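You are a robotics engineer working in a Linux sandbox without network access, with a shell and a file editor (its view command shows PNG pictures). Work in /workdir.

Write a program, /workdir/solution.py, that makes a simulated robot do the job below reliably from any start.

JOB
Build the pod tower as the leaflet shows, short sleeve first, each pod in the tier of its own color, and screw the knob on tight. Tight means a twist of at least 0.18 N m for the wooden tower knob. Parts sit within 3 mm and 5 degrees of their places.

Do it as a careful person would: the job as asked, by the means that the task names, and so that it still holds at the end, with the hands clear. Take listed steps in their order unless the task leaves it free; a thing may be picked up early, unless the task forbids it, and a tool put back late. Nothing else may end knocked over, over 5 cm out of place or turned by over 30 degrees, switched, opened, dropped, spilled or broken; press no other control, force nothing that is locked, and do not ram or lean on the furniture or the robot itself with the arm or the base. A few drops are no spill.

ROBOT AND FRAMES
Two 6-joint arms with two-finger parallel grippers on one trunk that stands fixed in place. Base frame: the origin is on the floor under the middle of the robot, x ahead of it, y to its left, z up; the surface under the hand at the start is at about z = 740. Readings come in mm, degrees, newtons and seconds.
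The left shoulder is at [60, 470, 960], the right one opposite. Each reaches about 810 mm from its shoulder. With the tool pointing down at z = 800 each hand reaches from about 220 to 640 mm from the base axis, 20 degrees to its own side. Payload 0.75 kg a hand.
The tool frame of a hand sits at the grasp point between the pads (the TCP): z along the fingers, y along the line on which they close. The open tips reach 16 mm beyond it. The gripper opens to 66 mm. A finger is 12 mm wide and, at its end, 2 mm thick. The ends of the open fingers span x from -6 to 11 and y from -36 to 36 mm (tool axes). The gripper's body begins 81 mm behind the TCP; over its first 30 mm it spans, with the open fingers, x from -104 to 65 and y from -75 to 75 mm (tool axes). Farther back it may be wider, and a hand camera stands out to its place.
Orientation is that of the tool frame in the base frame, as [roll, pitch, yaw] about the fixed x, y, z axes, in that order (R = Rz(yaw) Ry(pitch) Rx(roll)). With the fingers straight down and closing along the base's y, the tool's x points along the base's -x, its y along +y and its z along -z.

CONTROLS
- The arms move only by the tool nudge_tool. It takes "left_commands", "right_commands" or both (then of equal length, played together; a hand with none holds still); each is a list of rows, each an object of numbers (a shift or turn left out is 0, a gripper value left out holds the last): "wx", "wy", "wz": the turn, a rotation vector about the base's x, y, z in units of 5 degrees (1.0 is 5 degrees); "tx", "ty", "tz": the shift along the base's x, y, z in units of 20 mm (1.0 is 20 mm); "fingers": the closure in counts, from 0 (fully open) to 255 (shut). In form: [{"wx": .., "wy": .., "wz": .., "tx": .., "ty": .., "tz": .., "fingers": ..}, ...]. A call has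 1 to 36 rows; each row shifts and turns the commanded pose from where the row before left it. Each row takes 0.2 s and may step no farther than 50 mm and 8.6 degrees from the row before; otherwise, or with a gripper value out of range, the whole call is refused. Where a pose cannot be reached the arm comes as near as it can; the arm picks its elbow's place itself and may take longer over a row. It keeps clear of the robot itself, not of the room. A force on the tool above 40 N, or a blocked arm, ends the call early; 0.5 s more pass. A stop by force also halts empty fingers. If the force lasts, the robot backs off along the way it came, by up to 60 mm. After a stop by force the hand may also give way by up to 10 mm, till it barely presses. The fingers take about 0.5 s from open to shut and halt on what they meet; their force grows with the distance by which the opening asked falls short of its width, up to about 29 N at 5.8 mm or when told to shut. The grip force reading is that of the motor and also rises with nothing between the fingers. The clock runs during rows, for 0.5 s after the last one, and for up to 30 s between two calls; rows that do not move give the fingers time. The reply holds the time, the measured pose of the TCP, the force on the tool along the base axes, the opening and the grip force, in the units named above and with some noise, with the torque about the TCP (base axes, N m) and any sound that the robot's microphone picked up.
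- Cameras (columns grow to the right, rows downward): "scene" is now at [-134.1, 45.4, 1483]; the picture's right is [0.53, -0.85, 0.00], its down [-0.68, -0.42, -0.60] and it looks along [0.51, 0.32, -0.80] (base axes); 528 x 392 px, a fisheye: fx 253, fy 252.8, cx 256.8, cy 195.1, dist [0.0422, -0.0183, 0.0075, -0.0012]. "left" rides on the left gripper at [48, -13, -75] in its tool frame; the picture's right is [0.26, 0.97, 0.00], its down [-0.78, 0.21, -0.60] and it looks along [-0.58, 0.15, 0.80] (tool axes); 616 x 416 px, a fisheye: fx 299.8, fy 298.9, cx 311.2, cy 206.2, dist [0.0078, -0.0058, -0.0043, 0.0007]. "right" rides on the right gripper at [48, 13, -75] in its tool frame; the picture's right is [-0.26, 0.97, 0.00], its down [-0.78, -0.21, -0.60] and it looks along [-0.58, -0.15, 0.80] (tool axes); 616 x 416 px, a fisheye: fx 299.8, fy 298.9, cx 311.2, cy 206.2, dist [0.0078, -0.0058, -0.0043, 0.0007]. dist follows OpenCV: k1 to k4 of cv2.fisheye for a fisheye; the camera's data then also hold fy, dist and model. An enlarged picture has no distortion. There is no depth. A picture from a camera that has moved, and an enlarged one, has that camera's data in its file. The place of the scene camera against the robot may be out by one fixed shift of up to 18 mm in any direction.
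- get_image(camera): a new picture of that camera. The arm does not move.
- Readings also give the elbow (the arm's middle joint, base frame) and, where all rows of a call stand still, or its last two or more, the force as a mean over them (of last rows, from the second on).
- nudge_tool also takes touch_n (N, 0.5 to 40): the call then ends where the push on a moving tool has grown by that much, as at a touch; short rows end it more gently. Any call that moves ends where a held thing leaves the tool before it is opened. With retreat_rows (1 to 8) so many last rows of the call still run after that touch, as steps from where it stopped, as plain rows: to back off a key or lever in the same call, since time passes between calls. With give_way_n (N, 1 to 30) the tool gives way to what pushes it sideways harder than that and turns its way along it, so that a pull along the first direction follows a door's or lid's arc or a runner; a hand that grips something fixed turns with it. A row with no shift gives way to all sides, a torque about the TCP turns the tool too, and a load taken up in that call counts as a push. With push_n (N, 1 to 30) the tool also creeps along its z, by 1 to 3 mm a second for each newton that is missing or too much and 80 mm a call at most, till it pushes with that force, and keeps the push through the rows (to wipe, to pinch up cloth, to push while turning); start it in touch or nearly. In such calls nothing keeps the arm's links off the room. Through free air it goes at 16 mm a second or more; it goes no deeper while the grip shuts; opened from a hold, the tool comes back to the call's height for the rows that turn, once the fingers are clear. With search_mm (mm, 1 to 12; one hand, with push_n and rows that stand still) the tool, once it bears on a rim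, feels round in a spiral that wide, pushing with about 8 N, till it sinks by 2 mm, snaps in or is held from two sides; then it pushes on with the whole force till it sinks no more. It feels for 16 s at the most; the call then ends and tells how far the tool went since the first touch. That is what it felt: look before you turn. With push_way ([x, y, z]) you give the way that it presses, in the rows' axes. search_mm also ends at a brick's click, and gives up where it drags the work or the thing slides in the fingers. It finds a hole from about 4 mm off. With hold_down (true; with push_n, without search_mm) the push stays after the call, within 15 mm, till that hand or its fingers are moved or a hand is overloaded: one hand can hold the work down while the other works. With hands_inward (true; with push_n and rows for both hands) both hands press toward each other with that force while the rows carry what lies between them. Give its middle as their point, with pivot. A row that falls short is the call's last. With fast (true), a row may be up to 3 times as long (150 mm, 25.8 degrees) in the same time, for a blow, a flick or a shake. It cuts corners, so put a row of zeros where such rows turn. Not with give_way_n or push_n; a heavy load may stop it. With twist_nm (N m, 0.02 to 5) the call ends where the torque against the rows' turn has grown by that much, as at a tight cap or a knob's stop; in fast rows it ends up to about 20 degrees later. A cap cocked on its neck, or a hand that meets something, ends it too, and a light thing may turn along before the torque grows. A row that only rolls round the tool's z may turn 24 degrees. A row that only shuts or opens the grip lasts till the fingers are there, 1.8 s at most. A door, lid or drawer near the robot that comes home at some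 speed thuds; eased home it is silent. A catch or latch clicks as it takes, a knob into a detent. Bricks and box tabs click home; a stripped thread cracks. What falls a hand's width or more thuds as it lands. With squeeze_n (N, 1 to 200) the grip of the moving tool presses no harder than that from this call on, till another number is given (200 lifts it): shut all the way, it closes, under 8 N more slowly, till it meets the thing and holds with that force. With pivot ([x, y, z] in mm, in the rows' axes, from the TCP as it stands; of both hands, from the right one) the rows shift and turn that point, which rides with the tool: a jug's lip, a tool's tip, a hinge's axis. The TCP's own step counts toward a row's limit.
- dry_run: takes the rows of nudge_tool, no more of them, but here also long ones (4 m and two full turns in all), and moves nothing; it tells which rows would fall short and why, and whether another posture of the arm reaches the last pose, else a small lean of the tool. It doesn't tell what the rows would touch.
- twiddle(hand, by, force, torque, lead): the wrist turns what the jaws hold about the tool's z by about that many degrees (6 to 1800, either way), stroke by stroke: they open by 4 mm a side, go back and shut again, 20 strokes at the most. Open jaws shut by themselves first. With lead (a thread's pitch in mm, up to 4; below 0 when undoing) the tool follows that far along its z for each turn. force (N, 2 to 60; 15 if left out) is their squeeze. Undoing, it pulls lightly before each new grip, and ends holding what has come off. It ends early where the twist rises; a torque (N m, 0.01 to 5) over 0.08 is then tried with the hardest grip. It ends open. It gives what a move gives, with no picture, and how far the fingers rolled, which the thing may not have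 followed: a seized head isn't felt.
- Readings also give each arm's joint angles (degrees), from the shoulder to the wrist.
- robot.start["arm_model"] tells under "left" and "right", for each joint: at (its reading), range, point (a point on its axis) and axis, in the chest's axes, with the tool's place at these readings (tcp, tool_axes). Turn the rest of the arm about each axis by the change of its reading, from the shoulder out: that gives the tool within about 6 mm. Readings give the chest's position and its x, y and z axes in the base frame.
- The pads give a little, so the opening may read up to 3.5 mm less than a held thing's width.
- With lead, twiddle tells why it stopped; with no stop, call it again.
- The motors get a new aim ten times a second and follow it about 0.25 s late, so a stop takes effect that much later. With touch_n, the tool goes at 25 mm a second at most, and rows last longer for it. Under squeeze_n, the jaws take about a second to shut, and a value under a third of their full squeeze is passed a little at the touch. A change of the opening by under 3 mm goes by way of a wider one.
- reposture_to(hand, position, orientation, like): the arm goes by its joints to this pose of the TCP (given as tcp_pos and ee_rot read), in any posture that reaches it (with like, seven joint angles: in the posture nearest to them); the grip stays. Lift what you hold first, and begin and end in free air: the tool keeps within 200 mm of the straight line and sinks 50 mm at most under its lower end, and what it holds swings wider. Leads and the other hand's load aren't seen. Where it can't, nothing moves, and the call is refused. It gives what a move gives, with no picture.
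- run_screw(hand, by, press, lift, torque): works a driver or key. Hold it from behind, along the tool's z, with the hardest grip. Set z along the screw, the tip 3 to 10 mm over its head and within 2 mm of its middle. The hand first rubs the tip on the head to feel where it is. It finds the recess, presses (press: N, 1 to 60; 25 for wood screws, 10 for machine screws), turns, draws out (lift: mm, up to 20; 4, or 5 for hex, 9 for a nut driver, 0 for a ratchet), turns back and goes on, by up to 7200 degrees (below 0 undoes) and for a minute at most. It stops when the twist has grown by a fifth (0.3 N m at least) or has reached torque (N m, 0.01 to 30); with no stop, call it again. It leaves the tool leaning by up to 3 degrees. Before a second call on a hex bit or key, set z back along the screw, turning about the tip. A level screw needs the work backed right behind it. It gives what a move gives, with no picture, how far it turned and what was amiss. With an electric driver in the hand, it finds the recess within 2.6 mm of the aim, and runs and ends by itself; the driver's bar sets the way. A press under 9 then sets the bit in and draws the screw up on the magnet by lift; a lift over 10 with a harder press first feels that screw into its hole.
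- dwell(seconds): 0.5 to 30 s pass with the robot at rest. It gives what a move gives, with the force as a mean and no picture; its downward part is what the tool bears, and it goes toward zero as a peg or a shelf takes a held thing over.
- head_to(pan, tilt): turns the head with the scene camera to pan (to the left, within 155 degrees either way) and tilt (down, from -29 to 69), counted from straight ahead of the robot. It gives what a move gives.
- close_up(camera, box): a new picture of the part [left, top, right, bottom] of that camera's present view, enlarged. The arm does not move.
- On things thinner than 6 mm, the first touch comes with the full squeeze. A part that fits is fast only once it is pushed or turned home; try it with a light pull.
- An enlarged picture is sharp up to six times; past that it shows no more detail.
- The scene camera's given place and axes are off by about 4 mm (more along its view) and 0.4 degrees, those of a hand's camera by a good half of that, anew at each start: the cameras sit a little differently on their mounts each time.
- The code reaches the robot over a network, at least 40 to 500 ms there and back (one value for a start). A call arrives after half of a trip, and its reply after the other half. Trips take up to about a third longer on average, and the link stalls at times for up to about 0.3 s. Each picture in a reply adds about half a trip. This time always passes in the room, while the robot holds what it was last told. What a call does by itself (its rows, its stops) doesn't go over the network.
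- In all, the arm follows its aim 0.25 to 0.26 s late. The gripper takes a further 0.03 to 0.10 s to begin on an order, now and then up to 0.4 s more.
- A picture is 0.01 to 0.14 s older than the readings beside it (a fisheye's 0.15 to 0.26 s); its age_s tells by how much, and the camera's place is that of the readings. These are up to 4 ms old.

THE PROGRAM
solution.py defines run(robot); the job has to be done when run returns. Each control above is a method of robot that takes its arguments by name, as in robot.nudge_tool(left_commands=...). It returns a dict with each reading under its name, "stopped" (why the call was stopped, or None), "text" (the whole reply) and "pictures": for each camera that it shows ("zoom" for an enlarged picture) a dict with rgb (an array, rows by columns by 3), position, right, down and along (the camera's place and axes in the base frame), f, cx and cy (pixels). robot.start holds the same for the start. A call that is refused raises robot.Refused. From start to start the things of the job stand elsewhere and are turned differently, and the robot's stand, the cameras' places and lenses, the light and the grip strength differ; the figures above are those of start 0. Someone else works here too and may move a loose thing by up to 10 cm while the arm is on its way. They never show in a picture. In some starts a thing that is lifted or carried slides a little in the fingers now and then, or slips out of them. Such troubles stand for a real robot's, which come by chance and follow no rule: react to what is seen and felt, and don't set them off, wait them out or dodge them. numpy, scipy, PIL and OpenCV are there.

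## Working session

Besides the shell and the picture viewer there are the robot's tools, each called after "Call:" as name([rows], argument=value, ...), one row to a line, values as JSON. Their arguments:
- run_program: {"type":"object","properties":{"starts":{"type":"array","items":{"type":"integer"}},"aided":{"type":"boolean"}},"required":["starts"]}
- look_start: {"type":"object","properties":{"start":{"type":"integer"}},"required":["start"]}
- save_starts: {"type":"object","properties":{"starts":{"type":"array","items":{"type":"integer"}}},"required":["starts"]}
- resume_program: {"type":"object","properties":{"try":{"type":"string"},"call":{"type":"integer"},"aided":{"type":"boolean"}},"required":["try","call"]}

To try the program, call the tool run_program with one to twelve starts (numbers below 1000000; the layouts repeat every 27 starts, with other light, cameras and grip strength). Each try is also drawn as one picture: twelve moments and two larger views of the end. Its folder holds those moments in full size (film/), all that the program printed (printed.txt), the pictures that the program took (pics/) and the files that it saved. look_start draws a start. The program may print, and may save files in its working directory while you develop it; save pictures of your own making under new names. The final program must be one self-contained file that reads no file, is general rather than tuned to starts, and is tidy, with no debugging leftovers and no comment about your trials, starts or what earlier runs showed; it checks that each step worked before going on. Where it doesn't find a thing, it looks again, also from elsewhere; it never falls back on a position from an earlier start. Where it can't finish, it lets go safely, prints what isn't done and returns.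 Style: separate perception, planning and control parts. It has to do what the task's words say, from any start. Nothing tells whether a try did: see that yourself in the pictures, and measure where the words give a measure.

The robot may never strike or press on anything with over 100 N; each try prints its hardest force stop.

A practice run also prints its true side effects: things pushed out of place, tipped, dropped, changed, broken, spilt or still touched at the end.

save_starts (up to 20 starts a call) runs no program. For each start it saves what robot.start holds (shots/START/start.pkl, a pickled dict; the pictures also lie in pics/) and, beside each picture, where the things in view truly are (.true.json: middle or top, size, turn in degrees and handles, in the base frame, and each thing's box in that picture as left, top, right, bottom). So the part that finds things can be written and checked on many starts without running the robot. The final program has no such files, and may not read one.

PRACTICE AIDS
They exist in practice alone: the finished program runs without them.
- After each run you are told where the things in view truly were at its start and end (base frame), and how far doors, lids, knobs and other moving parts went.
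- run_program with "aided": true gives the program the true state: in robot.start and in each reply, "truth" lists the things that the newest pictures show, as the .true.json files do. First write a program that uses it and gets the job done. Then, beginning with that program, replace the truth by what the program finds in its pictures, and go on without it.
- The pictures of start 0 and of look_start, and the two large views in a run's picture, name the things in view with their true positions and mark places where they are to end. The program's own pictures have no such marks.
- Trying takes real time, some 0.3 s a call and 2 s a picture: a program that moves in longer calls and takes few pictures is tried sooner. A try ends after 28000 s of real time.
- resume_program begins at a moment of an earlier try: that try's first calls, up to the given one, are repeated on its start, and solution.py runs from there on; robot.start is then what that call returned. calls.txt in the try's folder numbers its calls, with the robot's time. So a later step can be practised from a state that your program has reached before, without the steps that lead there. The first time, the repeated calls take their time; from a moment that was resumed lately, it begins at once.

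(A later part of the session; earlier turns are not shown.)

```bash
cd /workdir; cat dev/src/00_head* dev/src/10_geometry* dev/src/20_parts*
```

```text
"""Builds the pod tower: short sleeve, red tier, red pods, long sleeve, green tier,
green pods, ferrule and knob, on the post of the foot.

Lengths are in mm and angles in degrees, in the robot's base frame, unless noted.
"""
import copy
import itertools
from collections import Counter
from contextlib import suppress
from dataclasses import dataclass, replace

import cv2
import numpy as np
from scipy.optimize import least_squares, linear_sum_assignment
from scipy.spatial import ConvexHull
from scipy.spatial.transform import Rotation


# ======================================================================================
# Geometry: poses, cameras and the arms' kinematics
# ======================================================================================

HANDS = ("left", "right")
SIDE = {"left": 1.0, "right": -1.0}
SHOULDER = {hand: np.array([60.0, 470.0 * SIDE[hand], 960.0]) for hand in HANDS}
UPPER_ARM = np.array([59.6, 0.0, 300.0])
FOREARM = 300.0
WRIST_TO_TCP = 199.7
FLANGE_TO_TOOL = np.array([[0.0, 0, 1], [0, 1, 0], [-1, 0, 0]])
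TOOL_DOWN = np.diag([-1.0, 1, -1])
TABLE = 740.0
FULL_OPENING = 66.0
UP = np.array([0.0, 0, 1])


def rx(degrees):
    c, s = np.cos(np.radians(degrees)), np.sin(np.radians(degrees))
    return np.array([[1, 0, 0], [0, c, -s], [0, s, c]])


def ry(degrees):
    c, s = np.cos(np.radians(degrees)), np.sin(np.radians(degrees))
    return np.array([[c, 0, s], [0, 1, 0], [-s, 0, c]])


def rz(degrees):
    c, s = np.cos(np.radians(degrees)), np.sin(np.radians(degrees))
    return np.array([[c, -s, 0], [s, c, 0], [0, 0, 1]])


def turn(vector):
    """The rotation matrix of a rotation vector in degrees."""
    return cv2.Rodrigues(np.radians(np.asarray(vector, float)))[0]


def turn_of(matrix):
    """The rotation vector, in degrees, of a rotation matrix."""
    return Rotation.from_matrix(matrix).as_rotvec(degrees=True)


def norm(v):
    return np.linalg.norm(v, axis=-1)


def unit(v):
    return v / (norm(v)[..., None] + 1e-12)


def heading(v):
    return np.degrees(np.arctan2(v[1], v[0]))


def angle_between(a, b):
    return np.degrees(np.arccos(np.clip(unit(a) @ unit(b), -1, 1)))


def wrap(angle, period=360.0):
    return (angle + period / 2) % period - period / 2


def ring(radius, z=0.0, count=32):
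    a = np.linspace(0, 2 * np.pi, count, endpoint=False)
    return np.stack([radius * np.cos(a), radius * np.sin(a), np.full(count, float(z))], 1)


class Pose:
    """A rigid placement, or a stack of them: position p and axes R (as columns)."""

    def __init__(self, p=(0, 0, 0), R=None):
        self.p = np.array(p, float)
        self.R = np.eye(3) if R is None else np.array(R, float)

    @staticmethod
    def stack(poses):
        return Pose([pose.p for pose in poses], [pose.R for pose in poses])

    def __getitem__(self, index):
        return Pose(self.p[index], self.R[index])

    def __matmul__(self, other):
        return Pose(self.p + (self.R @ other.p[..., None])[..., 0], self.R @ other.R)

    def inv(self):
        return Pose(-self.R.T @ self.p, self.R.T)

    def to_world(self, points):
        return np.asarray(points, float) @ self.R.T + self.p

    def to_local(self, points):
        return (np.asarray(points, float) - self.p) @ self.R

    def shifted(self, by):
        return Pose(self.p + by, self.R)

    def toward(self, other, share):
        return Pose(self.p + share * (other.p - self.p),
                    turn(share * turn_of(other.R @ self.R.T)) @ self.R)

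    @property
    def yaw(self):
        return heading(self.R[:, 0])

    @property
    def lean(self):
        return angle_between(self.R[:, 2], UP)


def tool_axes(azimuth, tilt, roll=0.0):
    """Fingers down, then leaning their tips by tilt toward the azimuth."""
    return rz(azimuth) @ ry(-tilt) @ TOOL_DOWN @ rz(roll)


class Camera:
    """A picture with its lens and the pose from which it was taken."""

    def __init__(self, picture):
        axes = np.array([picture["right"], picture["down"], picture["along"]], float).T
        u, _, v = np.linalg.svd(axes)
        self.told = self.pose = Pose(picture["position"], u @ v)
        self.focal = np.array([picture["f"], picture.get("fy", picture["f"])], float)
        self.centre = np.array([picture["cx"], picture["cy"]], float)
        self.dist = picture.get("dist")
        self.rgb = picture["rgb"]
        self.size = np.array(self.rgb.shape[1::-1])

    def at(self, pose):
        moved = copy.copy(self)
        moved.pose = pose
        return moved

    def _spread(self, angle):
        return 1 + sum(k * angle ** (2 * i + 2) for i, k in enumerate(self.dist))

    def pixel_of(self, local):
        if self.dist is None:
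            flat = local[..., :2] / np.maximum(local[..., 2:], 1e-3)
        else:
            r = norm(local[..., :2]) + 1e-9
            angle = np.arctan2(r, local[..., 2])
            flat = local[..., :2] * (angle * self._spread(angle) / r)[..., None]
        return flat * self.focal + self.centre

    def project(self, points):
        return self.pixel_of(self.pose.to_local(points))

    def ray(self, pixels):
        flat = (np.asarray(pixels, float) - self.centre) / self.focal
        if self.dist is not None:
            r = norm(flat) + 1e-9
            angle = r
            for _ in range(6):
                angle = r / self._spread(angle)
            local = np.concatenate([flat * (np.sin(angle) / r)[..., None], np.cos(angle)[..., None]], -1)
        else:
            local = unit(np.concatenate([flat, np.ones_like(flat[..., :1])], -1))
        return local @ self.pose.R.T

    def on_level(self, pixels, z):
        ray = self.ray(pixels)
        return self.pose.p + ray * ((z - self.pose.p[2]) / ray[..., 2])[..., None]

    def shows(self, pixels, margin=0):
        return np.all((pixels >= margin) & (pixels <= self.size - 1 - margin), axis=-1)


def arm_points(hand, q):
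    """Elbow, wrist and tool pose of the nominal arm at six joint angles."""
    s = -SIDE[hand]
    R = rz(s * q[0]) @ ry(q[1])
    elbow = SHOULDER[hand] + R @ UPPER_ARM
    R = R @ ry(q[2] - 90)
    wrist = elbow + FOREARM * R[:, 0]
    R = R @ rx(s * q[3]) @ ry(q[4]) @ rx(s * q[5])
    return elbow, wrist, Pose(wrist + WRIST_TO_TCP * R[:, 0], R @ FLANGE_TO_TOOL)


def forward(hand, q):
    return arm_points(hand, q)[2]


def inverse(hand, tool):
    """Joint angles of the nominal arm, elbow up and wrist bent down; NaN out of reach."""
    s = -SIDE[hand]
    wrist = tool.p - WRIST_TO_TCP * tool.R[..., 2] - SHOULDER[hand]
    x, y, z = np.moveaxis(wrist, -1, 0)
    upper = norm(UPPER_ARM)
    span = np.where((norm(wrist) > 100) & (norm(wrist) < upper + FOREARM), norm(wrist), np.nan)
    azimuth, slope = np.arctan2(y, x), np.arctan2(np.hypot(x, y), z)
    rising = slope - np.arccos((span ** 2 + upper ** 2 - FOREARM ** 2) / (2 * span * upper))
    falling = slope + np.arccos((span ** 2 + FOREARM ** 2 - upper ** 2) / (2 * span * FOREARM))
    shoulder = rising - np.arctan2(UPPER_ARM[0], UPPER_ARM[2])
    along = np.stack([np.sin(falling) * np.cos(azimuth), np.sin(falling) * np.sin(azimuth), np.cos(falling)], -1)
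    across = np.stack([-np.sin(azimuth), np.cos(azimuth), 0 * azimuth], -1)
    m = np.stack([along, across, np.cross(along, across)], -2) @ tool.R @ FLANGE_TO_TOOL.T
    return np.degrees(np.stack([s * azimuth, shoulder, falling - shoulder, s * np.arctan2(m[..., 1, 0], -m[..., 2, 0]),
                                np.arccos(np.clip(m[..., 0, 0], -1, 1)), s * np.arctan2(m[..., 0, 1], m[..., 0, 2])], -1))


HAND_CAMERA = {
    "left": Pose([48.0, -12.46, -75.45], turn(np.degrees([-0.5444, -0.4187, 1.2652]))),
    "right": Pose([48.0, 12.46, -75.45], turn(np.degrees([-0.4482, -0.5833, 1.7599]))),
}


class ArmModel:
    """Where a hand and its camera truly are, given the joint readings."""

    # Spread of the joints' zeros, the base's shift and lean, the camera's shift and turn.
    SPREAD = np.array([2, 1, 1, 4, 3, 4] + [5, 5, 4] + [0.4, 0.4] + [3, 3, 3] + [0.3, 0.3, 0.3])

    def __init__(self, hand, errors=None):
        errors = np.zeros(len(self.SPREAD)) if errors is None else np.asarray(errors, float)
        self.hand = hand
        self.zeros = errors[:6]
        lean = turn([errors[9], errors[10], 0])
        self.base = Pose(SHOULDER[hand] + errors[6:9] - lean @ SHOULDER[hand], lean)
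        mount = HAND_CAMERA[hand]
        self.mount = Pose(mount.p + errors[11:14], turn(errors[14:17]) @ mount.R)

    def tool(self, q):
        return self.base @ forward(self.hand, q + self.zeros)

    def joints(self, tool):
        return inverse(self.hand, self.base.inv() @ tool) - self.zeros

    def readings(self, camera):
        """The joint readings at which a picture of the hand's camera was taken."""
        return inverse(self.hand, camera.told @ HAND_CAMERA[self.hand].inv())

    def locate(self, camera):
        return camera.at(self.tool(self.readings(camera)) @ self.mount)


# ======================================================================================
# Shapes of the parts and of the gripper
# ======================================================================================


def rounded_square(half, corner, z, count=48):
    """Points round a square with rounded corners."""
    along = np.linspace(-1, 1, count // 4 - 2) * (half - corner)
    arc = np.radians([30, 60])
    side = np.r_[np.stack([np.full_like(along, half), along], 1),
                 half - corner + corner * np.stack([np.cos(arc), np.sin(arc)], 1)]
    side = np.c_[side, np.full(len(side), float(z))]
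    return np.concatenate([side @ rz(a).T for a in (0, 90, 180, 270)])


def lattice(*axes):
    """All points with coordinates from the given lists."""
    return np.array(list(itertools.product(*axes)), float)


class Solid:
    """A convex body, given by its corners."""

    def __init__(self, corners):
        self.corners = np.asarray(corners, float)
        self.planes = np.unique(ConvexHull(self.corners).equations.round(5), axis=0)

    def hides(self, points, eye, margin):
        """Which of the points the body, grown by the margin, hides from the eye."""
        outside = points @ self.planes[:, :3].T + self.planes[:, 3] - margin
        rate = (eye - points) @ self.planes[:, :3].T
        share = -outside / np.where(abs(rate) < 1e-9, 1e-9, rate)
        enter = np.where(rate < 0, share, 0).max(1)
        leave = np.where(rate >= 0, share, 1).min(1)
        return np.maximum(enter, 0) < leave


class Shape:
    """A part's body and the edges that show in pictures; its origin is the middle of its underside.

    The fingers take it at the height pinch, where it is width wide; aim tells how exactly it has to
    meet the stud. A square part looks the same every 90 degrees, a two-way part also upside down.
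    """

    def __init__(self, paint, height, radius, pinch=0.0, width=0.0, aim=0.5, square=False, two_way=False):
        self.paint, self.height, self.radius, self.aim = paint, height, radius, aim
        self.pinch, self.width, self.square, self.two_way = pinch, width, square, two_way
        self.solids, self.cones, self.curves, self.spots = [], [], [], {}

    def loop(self, points):
        self.curves.append((points, unit(np.roll(points, -1, 0) - np.roll(points, 1, 0))))
        return self

    def rim(self, radius, z, centre=(0, 0), count=32):
        return self.loop(ring(radius, z, min(count, int(4 * radius))) + [*centre, 0])

    def cone(self, r0, z0, r1, z1, lower=True, upper=True):
        self.solids.append(Solid(np.r_[ring(r0, z0, 20), ring(r1, z1, 20)]))
        self.cones.append((r0, z0, r1, z1))
        for radius, z, sharp in ((r0, z0, lower), (r1, z1, upper)):
            if sharp:
                self.rim(radius, z)
        return self

    def slab(self, half, corner, z0, z1, count=48):
        self.solids.append(Solid(np.r_[rounded_square(half, corner, z0, 16), rounded_square(half, corner, z1, 16)]))
        return self.loop(rounded_square(half, corner, z0, count)).loop(rounded_square(half, corner, z1, count))

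    def post(self, half, z0, z1):
        self.solids.append(Solid(lattice((-half, half), (-half, half), (z0, z1))))
        for x, y in lattice((-half, half), (-half, half)):
            self.curves.append((np.linspace([x, y, z0 + 2], [x, y, z1 - 2], 16), np.tile(UP, (16, 1))))
        return self

    def showing(self, paint, *points):
        """Names points of the surface that bear the paint."""
        self.spots[paint] = np.concatenate(points)
        return self

    @property
    def corners(self):
        return np.concatenate([solid.corners for solid in self.solids])

    @property
    def cloud(self):
        """Points all through the body."""
        outline, middle = np.concatenate([points[::2] for points, _ in self.curves]), self.height / 2 * UP
        return np.concatenate([outline * [share, share, 1] for share in (1, 0.7, 0.4, 0.1)] + [[middle]])

    def hides(self, points, eye, margin):
        return np.any([solid.hides(points, eye, margin) for solid in self.solids], axis=0)

    def edges(self, eye):
        """Points of the edges and outlines that an eye sees, with their directions."""
        curves = list(self.curves)
        for r0, z0, r1, z1 in self.cones:
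            cosine = (r0 - (r0 - r1) / (z1 - z0) * (eye[2] - z0)) / max(norm(eye[:2]), 1e-6)
            shares = np.linspace(0, 1, min(int(z1 - z0) // 2, 14) + 2)[1:-1, None]
            for sign in (1, -1) if abs(cosine) < 1 else ():
                out = rz(heading(eye) + sign * np.degrees(np.arccos(cosine)))[:, 0]
                low, high = r0 * out + z0 * UP, r1 * out + z1 * UP
                curves.append((low + shares * (high - low), np.tile(unit(high - low), (len(shares), 1))))
        points, tangents = (np.concatenate(column) for column in zip(*curves))
        seen = ~self.hides(points, eye, -0.4)
        return points[seen], tangents[seen]

    def flips(self):
        """The turns, end over end, after which it looks the same."""
        return [Pose(), Pose([0, 0, self.height], ry(180))][:1 + self.two_way]

    def rests(self):
        """The ways in which it can lie on a level, with its middle over the origin; upright first."""
        rests = [Pose()]
        if not self.square:
            outline = np.unique([(side * r, z) for r0, z0, r1, z1 in self.cones
                                 for r, z in ((r0, z0), (r1, z1)) for side in (1, -1)], axis=0)
            hull = ConvexHull(outline)
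            for ends, (out, up, offset) in zip(hull.simplices, hull.equations):
                wide = norm(outline[ends[0]] - outline[ends[1]]) > 6
                if wide and (out > 0.01 or (up > 0.99 and not self.two_way)):
                    axes = ry(90 + np.degrees(np.arctan2(up, out)))
                    rests.append(Pose([-axes[0, 2] * self.height / 2, 0, -offset], axes))
        return rests


HOLES = 34.0 * np.array([[1, 1], [-1, 1], [-1, -1], [1, -1]])
FOOT_PLATE, TIER_PLATE, POD_BODY, POST_TOP = 14.0, 5.0, 28.0, 169.0


def sleeve_shape(length):
    shape = Shape("steel", length, 10.5, length - 13, 21, aim=1.2, two_way=True)
    shape.cone(10.5, 0.2, 10.5, length - 0.2).rim(6.9, length - 0.4).rim(6.9, 0.4)
    shape.showing("steel", ring(10.5, 6, 10), ring(10.5, length - 6, 10))
    return shape.showing("dark", ring(3, 0, 8), ring(3, length, 8))


def tier_shape(paint):
    shape = Shape(paint, 24, 82, 16.5, 19, aim=0.6, square=True).slab(61, 12, 0, TIER_PLATE, 64)
    shape.slab(9.4, 4, TIER_PLATE, 24, 24).loop(rounded_square(5, 0.5, 24, 20))
    for hole in HOLES:
        shape.rim(20.3, TIER_PLATE, hole, 20)
    bar = lattice(np.linspace(-54, 54, 9), (-6, 6), [TIER_PLATE])
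    return shape.showing(paint, bar, bar @ rz(90))


def pod_shape(paint):
    shape = Shape(paint, 44, 23, 38.5, 46).cone(15.4, 0, 19.7, POD_BODY, upper=False).cone(22.8, POD_BODY, 22.8, 44)
    shape.showing(paint, ring(17, 44, 12), ring(22.8, 36, 10), ring(17.6, 14, 10), ring(9, 0, 6))
    return shape.rim(11.6, 44).showing("pale", ring(8.5, 44, 10))


SHAPES = {
    "foot": Shape("dark", POST_TOP, 87, 75, 9, square=True).slab(61.8, 4, 0.7, FOOT_PLATE - 0.7, 80)
    .post(4.45, FOOT_PLATE, 138).cone(2.85, 143, 2.85, POST_TOP - 0.6, lower=False)
    .showing("dark", rounded_square(52, 4, FOOT_PLATE, 32)),
    "red tier": tier_shape("red"),
    "green tier": tier_shape("green"),
    "red pod": pod_shape("red"),
    "green pod": pod_shape("green"),
    "knob": Shape("wood", 34, 17, 23.5, 34).cone(11, 0, 11, 18, upper=False).cone(17, 18, 17, 29)
    .cone(17, 29, 12, 34, lower=False).showing("wood", ring(8, 34, 10), ring(14.5, 31.5, 10), ring(14, 18, 10)),
    "ferrule": Shape("brass", 12, 14, 6, 28, two_way=True).cone(14, 0, 14, 12).rim(3.6, 11.6).rim(3.6, 0.4)
    .showing("brass", ring(9.5, 12, 12), ring(9.5, 0, 12)),
    "long sleeve": sleeve_shape(54),
    "short sleeve": sleeve_shape(28),
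}


def leaflet_steps():
    """The leaflet's steps: a kind of part, the kind that bears it, and its seats in the bearer's frame."""
    steps, level = [], FOOT_PLATE
    for kind in ("short sleeve", "red tier", "long sleeve", "green tier", "ferrule", "knob"):
        steps.append((kind, "foot", [Pose([0, 0, level])]))
        if kind.endswith("tier"):
            steps.append((kind.replace("tier", "pod"), kind, [Pose([*hole, TIER_PLATE - POD_BODY]) for hole in HOLES]))
        level += SHAPES[kind].height
    return steps


STEPS = leaflet_steps()
ALL_KINDS = ["foot"] + [kind for kind, _, seats in STEPS for _ in seats]


class Part:
    """One thing of the job and where it is thought to be."""

    def __init__(self, kind, pose, shape=None):
        self.kind, self.pose = kind, pose
        self.shape = shape or SHAPES[kind]

    def at(self, pose):
        return Part(self.kind, pose, self.shape)

    def moved(self, motion):
        return self.at(motion @ self.pose)

    @property
    def middle(self):
        return self.pose.to_world([0, 0, self.shape.height / 2])

    @property
    def corners(self):
        return self.pose.to_world(self.shape.corners)

    def hides(self, points, eye, margin):
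        return self.shape.hides(self.pose.to_local(points), self.pose.to_local(eye), margin)


# Cuts through a finger: where along the tool's z, from and to along its x, from and to out from the opening.
FINGER = np.array([[16, -4, 8, 0.5, 2.5], [-40, -18, 20, 6, 20], [-52, -25, 32, 7.5, 25], [-78, -25, 34, 9, 38]])
PADS = np.array([2.0, 0, 8])  # where in the tool's frame a part is pinched
TIPS = np.array([0.5, 0, 11.5])  # and where, if the reach is short


def fingers_at(tool, opening):
    """The two fingers, as a thing that may hide others."""
    shape = Shape("dark", 0, 110)
    for side in (1, -1):
        cuts = [lattice(cut[1:3], side * (opening / 2 + cut[3:]), cut[:1]) for cut in FINGER]
        shape.solids += [Solid(np.concatenate(cuts[:2])), Solid(np.concatenate(cuts[1:]))]
    return Part("fingers", tool, shape)


def finger_points():
    """Points on the outside of the shut fingers."""
    points = []
    for z in np.arange(16, -79, -5.0):
        x0, x1, inner, outer = (np.interp(-z, -FINGER[:, 0], column) for column in FINGER.T[1:])
        points.append(lattice(np.linspace(x0, x1, int(x1 - x0) // 8 + 2), (-outer, -inner, inner, outer), [z]))
    return np.concatenate(points)


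def body_points():
    """Points on the gripper's rail, motor, two cameras and wrist."""
    boxes = (((-24, 30), (-75, 75), (-106, -78)), ((-42, 18), (-20, 20), (-133, -85)),
             ((-114, -42), (-21, 21), (-130, -90)), ((30, 67), (-26, 26), (-110, -72)),
             ((-32, 32), (-32, 32), (-235, -110)))
    points = []
    for box in boxes:
        inside = lattice(*(np.linspace(low, high, (high - low) // 13 + 2) for low, high in box))
        points.append(inside[(inside[..., None] == box).any((1, 2))])
    return np.concatenate(points)


FINGER_POINTS, BODY_POINTS = finger_points(), body_points()
```

```bash
cd /workdir; cat dev/src/30_edges* dev/src/35_find* dev/src/40_calib*
```

```text
# ======================================================================================
# Perception: laying the parts' shapes over the edges and colours in a picture
# ======================================================================================

# Range of hue and least saturation of each paint, in the plane of log(red / green), log(blue / green).
PAINTS = {"red": (-22, 25, 0.4), "green": (175, 245, 0.28), "brass": (-105, -64, 0.3), "wood": (-68, -30, 0.2),
          "steel": (80, 175, 0.0)}
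WHITE = np.array([0.03, -0.1], np.float32)


def sample(image, pixels):
    """The image's values at an array of pixel positions with two leading axes."""
    pixels = np.clip(pixels, -1e4, 1e4).astype(np.float32)
    return cv2.remap(image, pixels[..., 0], pixels[..., 1], cv2.INTER_LINEAR, borderMode=cv2.BORDER_REPLICATE)


def blurred(image, sigma):
    return cv2.GaussianBlur(image.astype(np.float32), (0, 0), sigma)


def disc(radius):
    return cv2.getStructuringElement(cv2.MORPH_ELLIPSE, (2 * int(radius) + 1,) * 2)


def nudge(frame, step):
    """The motion that shifts and turns by the six values of step, in and about the frame."""
    return frame @ Pose(step[:3], turn(step[3:])) @ frame.inv()


class Sight:
    """What a camera can see past the things that are in its way."""

    def __init__(self, camera, screens=()):
        self.camera, self.screens = camera, list(screens)

    def behind(self, things):
        """The same sight with more things in the way."""
        sight = copy.copy(self)
        sight.screens = self.screens + list(things)
        return sight

    def covered_by(self, parts, margin=0):
        """Which pixels the parts cover."""
        cover = np.zeros(self.camera.size[::-1], np.uint8)
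        for part in parts:
            for solid in part.shape.solids:
                pixels = self.camera.project(part.pose.to_world(solid.corners))
                cv2.fillConvexPoly(cover, cv2.convexHull(np.clip(pixels, -1e4, 1e4).round().astype(np.int32)), 1)
        return cv2.dilate(cover, disc(margin)) > 0

    def unhidden(self, points, part, fellows=()):
        """Which of the part's points are in the picture and not behind a fellow or a screen."""
        camera, eye = self.camera, self.camera.pose.p
        seen = camera.shows(camera.project(points), 3) & (camera.pose.to_local(points)[:, 2] > 15)
        for other in [*fellows, *self.screens]:
            sizes = [np.hypot(p.shape.radius, p.shape.height / 2) / norm(p.middle - eye) for p in (part, other)]
            apart = np.radians(angle_between(part.middle - eye, other.middle - eye))
            if other is not part and seen.any() and apart < np.arcsin(np.minimum(sizes, 1)).sum():
                seen[seen] = ~other.hides(points[seen], eye, -0.4 if other in fellows else 0.6)
        return seen

    def edges(self, parts):
        """Visible edge points of the parts, their pixels, the normals there and the pixels per mm."""
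        camera, eye = self.camera, self.camera.pose.p
        found = []
        for part in parts:
            points, tangents = part.shape.edges(part.pose.to_local(eye))
            points, tangents = part.pose.to_world(points), tangents @ part.pose.R.T
            found.append(np.c_[points, tangents][self.unhidden(points, part, parts)])
        points, tangents = np.split(np.concatenate(found), 2, axis=1)
        pixels = camera.project(points)
        normals = unit(camera.project(points + 0.2 * tangents) - pixels) @ [[0, 1], [-1, 0]]
        across = unit(np.cross(tangents, points - eye))
        scale = abs(((camera.project(points + 0.2 * across) - pixels) * normals).sum(1)) / 0.2
        return points, pixels, normals, scale

    def share_in_sight(self, part):
        """The share of the part's edges that nothing else hides."""
        points = part.pose.to_world(part.shape.edges(part.pose.to_local(self.camera.pose.p))[0])
        return self.unhidden(points, part).mean()


class View(Sight):
    """A picture, prepared for finding edges and colours."""

    def __init__(self, camera, screens=()):
        super().__init__(camera, screens)
        self.image = blurred(np.log(camera.rgb + np.float32(20)), 0.8)
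        smooth = np.log(blurred(camera.rgb, 1.2) + 4)
        self.tint = smooth[..., ::2] - smooth[..., 1:2] - WHITE
        self.light = smooth.mean(2)
        self._maps = {}

    def paint(self, name):
        """Where the picture shows that paint."""
        if name not in self._maps:
            hue, saturation = np.degrees(np.arctan2(self.tint[..., 1], self.tint[..., 0])), norm(self.tint)
            light = self.light - np.percentile(self.light[::4, ::4], 60)
            low, high, least = PAINTS.get(name, (0, 0, 0))
            plain = {"dark": light < -0.35, "pale": (light > -0.35) & (saturation < 0.3),
                     "steel": (light < 0.25) & (saturation < 0.15),
                     "speck": cv2.morphologyEx(light, cv2.MORPH_BLACKHAT, np.ones((25, 25))) > 0.3,
                     "glint": cv2.morphologyEx(light, cv2.MORPH_TOPHAT, np.ones((25, 25))) > 0.3}
            shows = ((hue - low) % 360 < high - low) & (saturation > least) | plain.get(name, False)
            self._maps[name] = shows.astype(np.float32)
        return self._maps[name]

    def differs(self, earlier):
        """Where the picture has changed since an earlier one of the same camera."""
        return norm(blurred(self.image - earlier.image, 1.5)) > 0.2

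    def nearest_edges(self, pixels, normals, reach):
        """Offset along each normal of the likeliest edge within reach pixels, and its clearness, 0 to 1."""
        steps = np.linspace(-1, 1, 25)
        lines = pixels[:, None] + (reach[:, None] * steps)[..., None] * normals[:, None]
        along = (normals @ [[0, 1], [-1, 0]])[:, None]
        rise = sum(sample(self.image, lines + k * along + normals[:, None])
                   - sample(self.image, lines + k * along - normals[:, None]) for k in (-1.5, 0, 1.5)) / 3
        strength = norm(rise)
        peak = (strength[:, 1:-1] >= strength[:, :-2]) & (strength[:, 1:-1] >= strength[:, 2:])
        merit = peak * np.sqrt(strength[:, 1:-1]) * np.exp(-steps[1:-1] ** 2)
        rows, best = np.arange(len(pixels)), merit.argmax(1) + 1
        low, top, high = (strength[rows, best + k] for k in (-1, 0, 1))
        fine = np.clip(0.5 * (high - low) / (2 * top - low - high + 1e-9), -0.5, 0.5)
        offset = (steps[best] + fine / 12) * reach
        agreement, grain = self._grain((pixels + offset[:, None] * normals)[None], normals, 1.0)
        aligned = np.clip(4 * agreement[0] / (grain[0] + 1e-6) - 2, 0, 1)
        return offset, peak.any(1) * aligned * np.clip((top - 0.02) / 0.06, 0, 1)

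    def _grain(self, pixels, normals, blur):
        """How strongly the picture is edged across each normal, and in whatever direction."""
        blur = 1.4 ** max(round(np.log(blur) / np.log(1.4)), -2)
        if blur not in self._maps:
            gx, gy = (cv2.Sobel(self.image, -1, 1 - k, k) / 4 for k in (0, 1))
            tensor = np.stack([(gx * gx - gy * gy).sum(2), 2 * (gx * gy).sum(2)], -1)
            self._maps[blur] = blurred(tensor / np.sqrt(norm(tensor) + 1e-6)[..., None], blur) * (1 + blur / 2)
        doubled = np.stack([normals[..., 0] ** 2 - normals[..., 1] ** 2, 2 * normals[..., 0] * normals[..., 1]], -1)
        tensor = sample(self._maps[blur], pixels)
        return np.maximum((tensor * doubled).sum(-1), 0), norm(tensor)

    def painted(self, part, shifts=np.zeros((1, 3))):
        """The share of the part's paints that shows where it should, after each of the shifts.

        The ends of a lying part may be in deep shade, so only its main paint counts.
        """
        share, eye = np.ones(len(shifts)), self.camera.pose.p
        for paint in [part.shape.paint] if 30 < part.pose.lean < 150 else part.shape.spots:
            points = part.pose.to_world(part.shape.spots[paint])
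            points = points[self.unhidden(points, part) & ~part.hides(points + 3 * unit(eye - points), eye, 0.5)]
            if len(points) > 3:
                share *= sample(self.paint(paint), self.camera.project(points + shifts[:, None])).mean(1)
        return share

    def merits(self, parts, shifts, blur):
        """How well the parts match the picture after each of the shifts; blur is in mm."""
        points, _, normals, scale = self.edges(parts)
        if len(points) < 20:
            return np.zeros(len(shifts))
        edged = (self._grain(self.camera.project(points + some[:, None]), normals, blur * np.median(scale))[0]
                 for some in np.array_split(shifts, len(shifts) // 200 + 1))
        sums = np.concatenate([(values / (values + 0.12)).sum(1) for values in edged])
        return sums / (len(points) + 10) * (0.4 + 0.6 * self.painted(parts[-1], shifts))


def best_motion(views, parts, turns, shifts, blur):
    """The one of the turns, followed by one of the shifts, that matches the parts best with the pictures."""
    merits = np.array([sum(view.merits([part.moved(motion) for part in parts], shifts, blur) for view in views)
                       for motion in turns])
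    row, column = np.unravel_index(merits.argmax(), merits.shape)
    return turns[row].shifted(shifts[column])


def fit(views, parts, frame, spread, reaches=(3.0, 2.0, 1.2, 0.8)):
    """The motion, of about that spread in the frame, that lays the parts on the pictures' edges.

    Also gives the share of the visible edge points that were found.
    """
    step, spread = np.zeros(6), np.asarray(spread, float)
    for reach in reaches:
        motion, rows = nudge(frame, step), []
        probes = [nudge(frame, step + 0.01 * e) @ motion.inv() for e in np.eye(6)]
        for view in views:
            points, pixels, normals, scale = view.edges([part.moved(motion) for part in parts])
            if len(points):
                offset, clear = view.nearest_edges(pixels, normals, reach * scale + 1.5)
                slopes = [((view.camera.project(p.to_world(points)) - pixels) * normals).sum(1) / 0.01 for p in probes]
                rows.append(np.c_[np.stack([offset, *slopes], 1) / (0.15 * scale + 0.3)[:, None], clear])
        if sum(map(len, rows)) < 12:
            return Pose(), 0.0
        rows, change = np.concatenate(rows), np.zeros(6)
        offset, slopes, clear = rows[:, 0], rows[:, 1:7], rows[:, 7]
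        for width in (3 * reach, 2 * reach, 1.5 * reach, 1.5 * reach):
            weight = clear / (1 + ((offset - slopes @ change) / width) ** 2) ** 2 / 2.5 ** 2
            change = np.linalg.solve(slopes.T @ (slopes * weight[:, None]) + np.diag(spread ** -2),
                                     slopes.T @ (weight * offset) - step / spread ** 2)
        step = step + change
    return nudge(frame, step), float(np.mean(clear * (abs(offset - slopes @ change) < 2.5)))

# ======================================================================================
# Perception: finding the parts, the table and whatever else stands on it
# ======================================================================================

NEAR, FAR, WIDE = 150.0, 900.0, 750.0  # the stretch of the table's level that is mapped
CELL = 2.5
ON_TABLE = (4, 4, 0.01, 0.01, 0.01, 5)  # spread of a resting part's pose
SURE_MATCH, GOOD_MATCH, FAIR_MATCH = 0.7, 0.55, 0.45  # enough to be sure of a part, to find it, and to know it again


def level_points(cell, z=TABLE):
    """A grid over the mapped stretch: rows run from far to near, columns from left to right."""
    x, y = np.meshgrid(np.arange(FAR, NEAR, -cell), np.arange(WIDE, -WIDE, -cell), indexing="ij")
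    return np.stack([x, y, np.full_like(x, z)], -1)


def cell_of(points):
    """Column and row in the maps, not rounded."""
    return (np.array([WIDE, FAR]) - np.asarray(points)[..., 1::-1]) / CELL


def footprint(points):
    """The cells of the map under the points' convex hull."""
    cells = np.zeros((int((FAR - NEAR) / CELL), int(2 * WIDE / CELL)), np.uint8)
    return cv2.fillConvexPoly(cells, cv2.convexHull((cell_of(points) * 16).round().astype(np.int32)), 1, shift=4) > 0


def distance_to(cells):
    """The distance from each cell of the map to the nearest of those cells."""
    return np.maximum(CELL * cv2.distanceTransform((~cells).astype(np.uint8), cv2.DIST_L2, 5) - 0.5, 0)


def look_up(cells, points):
    """A map's values under the points."""
    column, row = np.clip(cell_of(points).round().astype(int), 0, np.array(cells.shape[1::-1]) - 1).T
    return cells[row, column]


def flat_shifts(reach, step):
    steps = np.arange(-(reach // step), reach // step + 1) * step
    return lattice(steps, steps, [0])


def mosaic(cameras):
    """One camera that looks straight down, with 1 mm pixels on the table, made of pictures from one place."""
    size, eye = (int(FAR - NEAR), int(2 * WIDE)), cameras[0].pose.p
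    rgb, best = np.zeros((*size, 3), np.uint8), np.full(size, -np.inf, np.float32)
    for camera in cameras:
        pixels = cv2.resize(camera.project(level_points(5.0) + [-2, -2, 0]).astype(np.float32), size[::-1])
        inside = np.minimum(pixels, np.float32(camera.size - 1) - pixels).min(-1)
        worth = np.where(inside > 0, inside + np.float32(camera.focal[0]), inside)
        rgb[worth > best] = sample(camera.rgb, pixels)[worth > best]
        best = np.maximum(best, worth)
    return Camera({"rgb": rgb, "position": eye, "right": [0, -1, 0], "down": [-1, 0, 0], "along": [0, 0, -1],
                   "f": eye[2] - TABLE, "cx": WIDE - eye[1], "cy": FAR - eye[0]})


def likely_places(view, shape, region, fallen):
    """Places on the table where the shape's paint shows and nothing known accounts for it."""
    points = level_points(2 * CELL, TABLE + min(shape.height * 0.7, 12 if shape.square else 40))
    pixels = view.camera.project(points)
    paint = view.paint(shape.paint)
    if shape.paint == "steel":
        paint = np.maximum(paint * view.paint("speck"), view.paint("glint") * fallen)
    paint = paint * ~view.covered_by(view.screens, 3)
    cover = sample(paint, pixels) * view.camera.shows(pixels) * region[::2, ::2]
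    size = shape.radius / (2 * CELL)
    cover = blurred(cover, 0.6 * size) - blurred(cover, 1.8 * size)
    peaks = (cover >= cv2.dilate(cover, disc(size))) & (cover > 0.1)
    return points[peaks][np.argsort(-cover[peaks])][:14, :2]


def refit(view, part, spread=ON_TABLE):
    """The part laid exactly on the picture, and how well it matches there, 0 to 1."""
    motion, share = fit([view], [part], Pose(part.middle), spread)
    part = part.moved(motion)
    return part, share * min(1.0, 0.3 + view.painted(part)[0]) * min(1.0, 0.5 + view.share_in_sight(part))


def yaws_about(place, angles):
    return [nudge(Pose(place), [0, 0, 0, 0, 0, angle]) for angle in angles]


def match_near(view, kind, place, rest, spread=ON_TABLE):
    """The best match for a part that rests in the given way near the place."""
    part = Part(kind, rest.shifted([*place, TABLE]))
    shifts = flat_shifts(18 + 0.4 * part.shape.height * (not part.shape.square), 3)
    sets = [range(0, 90, 5)] if part.shape.square else [range(k, 360, 16) for k in (0, 8)] if 5 < rest.lean < 175 else [[0]]
    motions = [best_motion([view], [part], yaws_about(part.middle, angles), shifts, 2.0) for angles in sets]
    return max((refit(view, part.moved(motion), spread) for motion in motions), key=lambda match: match[1])


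def find_parts(view, wanted, region, fallen=False, spread=ON_TABLE, witnesses=()):
    """Looks in a region of the table for upright parts of the wanted kinds, and if need be for fallen ones.

    Other cameras may bear witness where two matches vie with each other.
    """
    found = []
    for _, kinds in itertools.groupby(SHAPES, lambda k: (SHAPES[k].paint, SHAPES[k].square)):
        missing = [kind for kind in kinds for _ in range(wanted.count(kind))]
        if not missing:
            continue
        rest_of_view = view.behind(found)
        matches = [match_near(rest_of_view, kind, place, rest, spread)
                   for place in likely_places(rest_of_view, SHAPES[missing[0]], region, fallen)
                   for kind in sorted(set(missing)) for rest in (SHAPES[kind].rests() if fallen else [Pose()])]
        ranks = {part: match for part, match in matches if match > GOOD_MATCH}
        for witness in map(View, witnesses):
            for part in ranks:
                ranks[part] += 2 * witness.merits([part], flat_shifts(3, 1), 1.0).max() / len(witnesses)
        for part in sorted(ranks, key=ranks.get, reverse=True):
            if part.kind in missing and not any(overlap(part, other) for other in found):
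                missing.remove(part.kind)
                found.append(part)
    return found


def attitudes(shape):
    """Axes of a part in all ways of lying that look different, some 20 degrees apart."""
    for lean in range(0, 61, 12) if shape.square else range(0, 91 if shape.two_way else 181, 18):
        for azimuth in np.linspace(0, 360, int(18 * np.sin(np.radians(lean))) + 1, endpoint=False):
            for spin in range(0, 90, 12) if shape.square else [0]:
                yield rz(azimuth) @ ry(lean) @ rz(spin - azimuth)


def find_stray(views, kind, places):
    """The best match for a part that lies in any way, and on whatever, near one of the places."""
    shape, options = SHAPES[kind], []
    steps = np.arange(-4, 5) * (8 if shape.square else 3.5)
    shifts = lattice(steps, steps, steps[1:-1] / (1 + shape.square))
    for place, axes in itertools.product(places, attitudes(shape)):
        part = Part(kind, Pose(place - shape.height / 2 * axes[:, 2], axes))
        merits = sum(view.merits([part], shifts, 4.0 if shape.square else 2.0) for view in views)
        merits[part.corners[:, 2].min() + shifts[:, 2] < TABLE - 6] = 0
        options.append((merits.max(), part.moved(Pose(shifts[merits.argmax()]))))
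    matches = []
    for _, part in sorted(options, key=lambda option: -option[0])[:12]:
        for reaches in ((6.0, 4.0, 3.0), (3.0, 2.0, 1.5)):
            part = part.moved(fit(views, [part], Pose(part.middle), (4, 4, 4, 10, 10, 10), reaches)[0])
        shares = [refit(view, part, (2, 2, 2, 2, 2, 2))[1] for view in views if view.share_in_sight(part) > 0.35]
        matches.append((part, sum(shares) / max(len(shares), 2)))
    return max(matches, key=lambda match: match[1])


def overlap(a, b):
    """Whether two resting parts would take up the same room."""
    sizes = [0.7 * p.shape.radius if p.shape.square else min(p.shape.radius, p.shape.height / 2) for p in (a, b)]
    return norm((a.middle - b.middle)[:2]) < 0.9 * sum(sizes) + 8 * (a.shape.paint == b.shape.paint)


def bare_table(view):
    """Which pixels of a mosaic show the bare table top."""
    middle = np.s_[250:550:4, 300:-300:4]
    tint = np.median(view.tint[middle].reshape(-1, 2), axis=0)
    bare = (norm(blurred(view.tint, 1.5) - tint) < 0.13) & (view.light > np.median(view.light[middle]) - 0.9)
    bare = cv2.morphologyEx(bare.astype(np.uint8), cv2.MORPH_OPEN, disc(2))
    _, patches, stats, _ = cv2.connectedComponentsWithStats(bare)
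    return patches == 1 + stats[1:, cv2.CC_STAT_AREA].argmax(), bare > 0


def table_top(view):
    """The cells of the map that lie on the table."""
    outline = cv2.convexHull(cv2.findNonZero(bare_table(view)[0].astype(np.uint8)))
    top = cv2.fillConvexPoly(np.zeros(view.light.shape, np.float32), outline, 1)
    return sample(top, view.camera.project(level_points(CELL))) > 0.5


def clutter_heights(view, parts, table):
    """How high, at the most, things that are no part of the job stand on each cell of the table."""
    strange = ~bare_table(view)[1] & ~view.covered_by(parts, 6)
    strange = cv2.morphologyEx(strange.astype(np.float32), cv2.MORPH_OPEN, disc(5))
    strange = cv2.morphologyEx(strange, cv2.MORPH_CLOSE, disc(5))
    hidden = np.maximum(strange, view.covered_by(parts, 6))
    standing = table & (sample(strange, view.camera.project(level_points(CELL))) > 0.5)
    heights = np.zeros(table.shape, np.float32)
    for height in range(20, 300, 20):
        heights[standing] = height
        standing &= sample(hidden, view.camera.project(level_points(CELL, TABLE + height))) > 0.5
    return heights

# ======================================================================================
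# Perception: learning the errors of the arms and cameras from the pods' lids
# ======================================================================================

POD_TOP = np.array([0, 0, SHAPES["red pod"].height])


class Calibration:
    """Adjusts both arm models, the scene camera and the pods' places until all sightings agree."""

    SCENE_SPREAD = np.array([11, 11, 11, 0.4, 0.4, 0.4])

    def __init__(self, scene, pods):
        self.scene, self.kinds = scene, [pod.kind for pod in pods]
        self.lids = np.array([pod.pose.to_world(POD_TOP) for pod in pods])
        self.sightings = []
        self.spread = np.r_[ArmModel.SPREAD, ArmModel.SPREAD, self.SCENE_SPREAD, np.full(2 * len(pods), 50.0)]
        self.values = np.zeros(len(self.spread))

    def unpack(self, values):
        """The arm models, the motion that corrects the scene camera, and the lids' places."""
        left, right, scene, lids = np.split(values, np.cumsum([len(ArmModel.SPREAD)] * 2 + [6]))
        return ({"left": ArmModel("left", left), "right": ArmModel("right", right)},
                nudge(Pose(self.scene.pose.p), scene), self.lids + lids.reshape(-1, 2) @ np.eye(2, 3))

    def misses(self, values):
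        """By how much each lid is seen away from where it should be, in units of the expected noise."""
        models, correction, lids = self.unpack(values)
        misses = [(self.scene.at(correction @ self.scene.pose).project(lids) - self.scene.project(self.lids)) / 0.4]
        for hand, q, camera, numbers, pixels in self.sightings:
            misses.append((camera.at(models[hand].tool(q) @ models[hand].mount).project(lids[numbers]) - pixels) / 0.6)
        return np.concatenate(misses)

    def add(self, hand, camera, pods):
        """Takes in the pods that a hand's camera has seen; tells whether they could be told apart."""
        models, _, lids = self.unpack(self.values)
        seen = np.array([pod.pose.to_world(POD_TOP) for pod in pods]).reshape(-1, 3)
        numbers, chosen = self._pair(seen, [pod.kind for pod in pods], lids)
        if len(numbers) < 3:
            return False
        self.sightings.append((hand, models[hand].readings(camera), camera, numbers, camera.project(seen[chosen])))
        self.values = least_squares(self._residuals, self.values, x_scale=self.spread, max_nfev=12).x
        return True

    def _residuals(self, values):
        misses = self.misses(values)
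        soft = 1 + (norm(misses)[:, None] / 3) ** 2
        return np.r_[(misses / soft ** 0.25).ravel(), values / self.spread]

    def _pair(self, seen, kinds, lids):
        """Matches the seen lids with the known ones, allowing for a common shift and turn."""
        alike = np.array([[a == b for b in kinds] for a in self.kinds]).reshape(len(lids), -1)
        best, pairs = -np.inf, ([], [])
        for (known, new), yaw in itertools.product(np.argwhere(alike), range(-9, 10, 3)):
            shift = norm(lids[known] - seen[new])
            distances = norm(lids[:, None] - ((seen - seen[new]) @ rz(yaw).T + lids[known])) + 1000 * ~alike
            rows, columns = linear_sum_assignment(np.minimum(distances, 30))
            worth = (30 - np.minimum(distances[rows, columns], 30)).sum() - 0.2 * shift
            if shift < 90 and worth > best:
                close = distances[rows, columns] < 30
                best, pairs = worth, (rows[close], columns[close])
        return pairs
```

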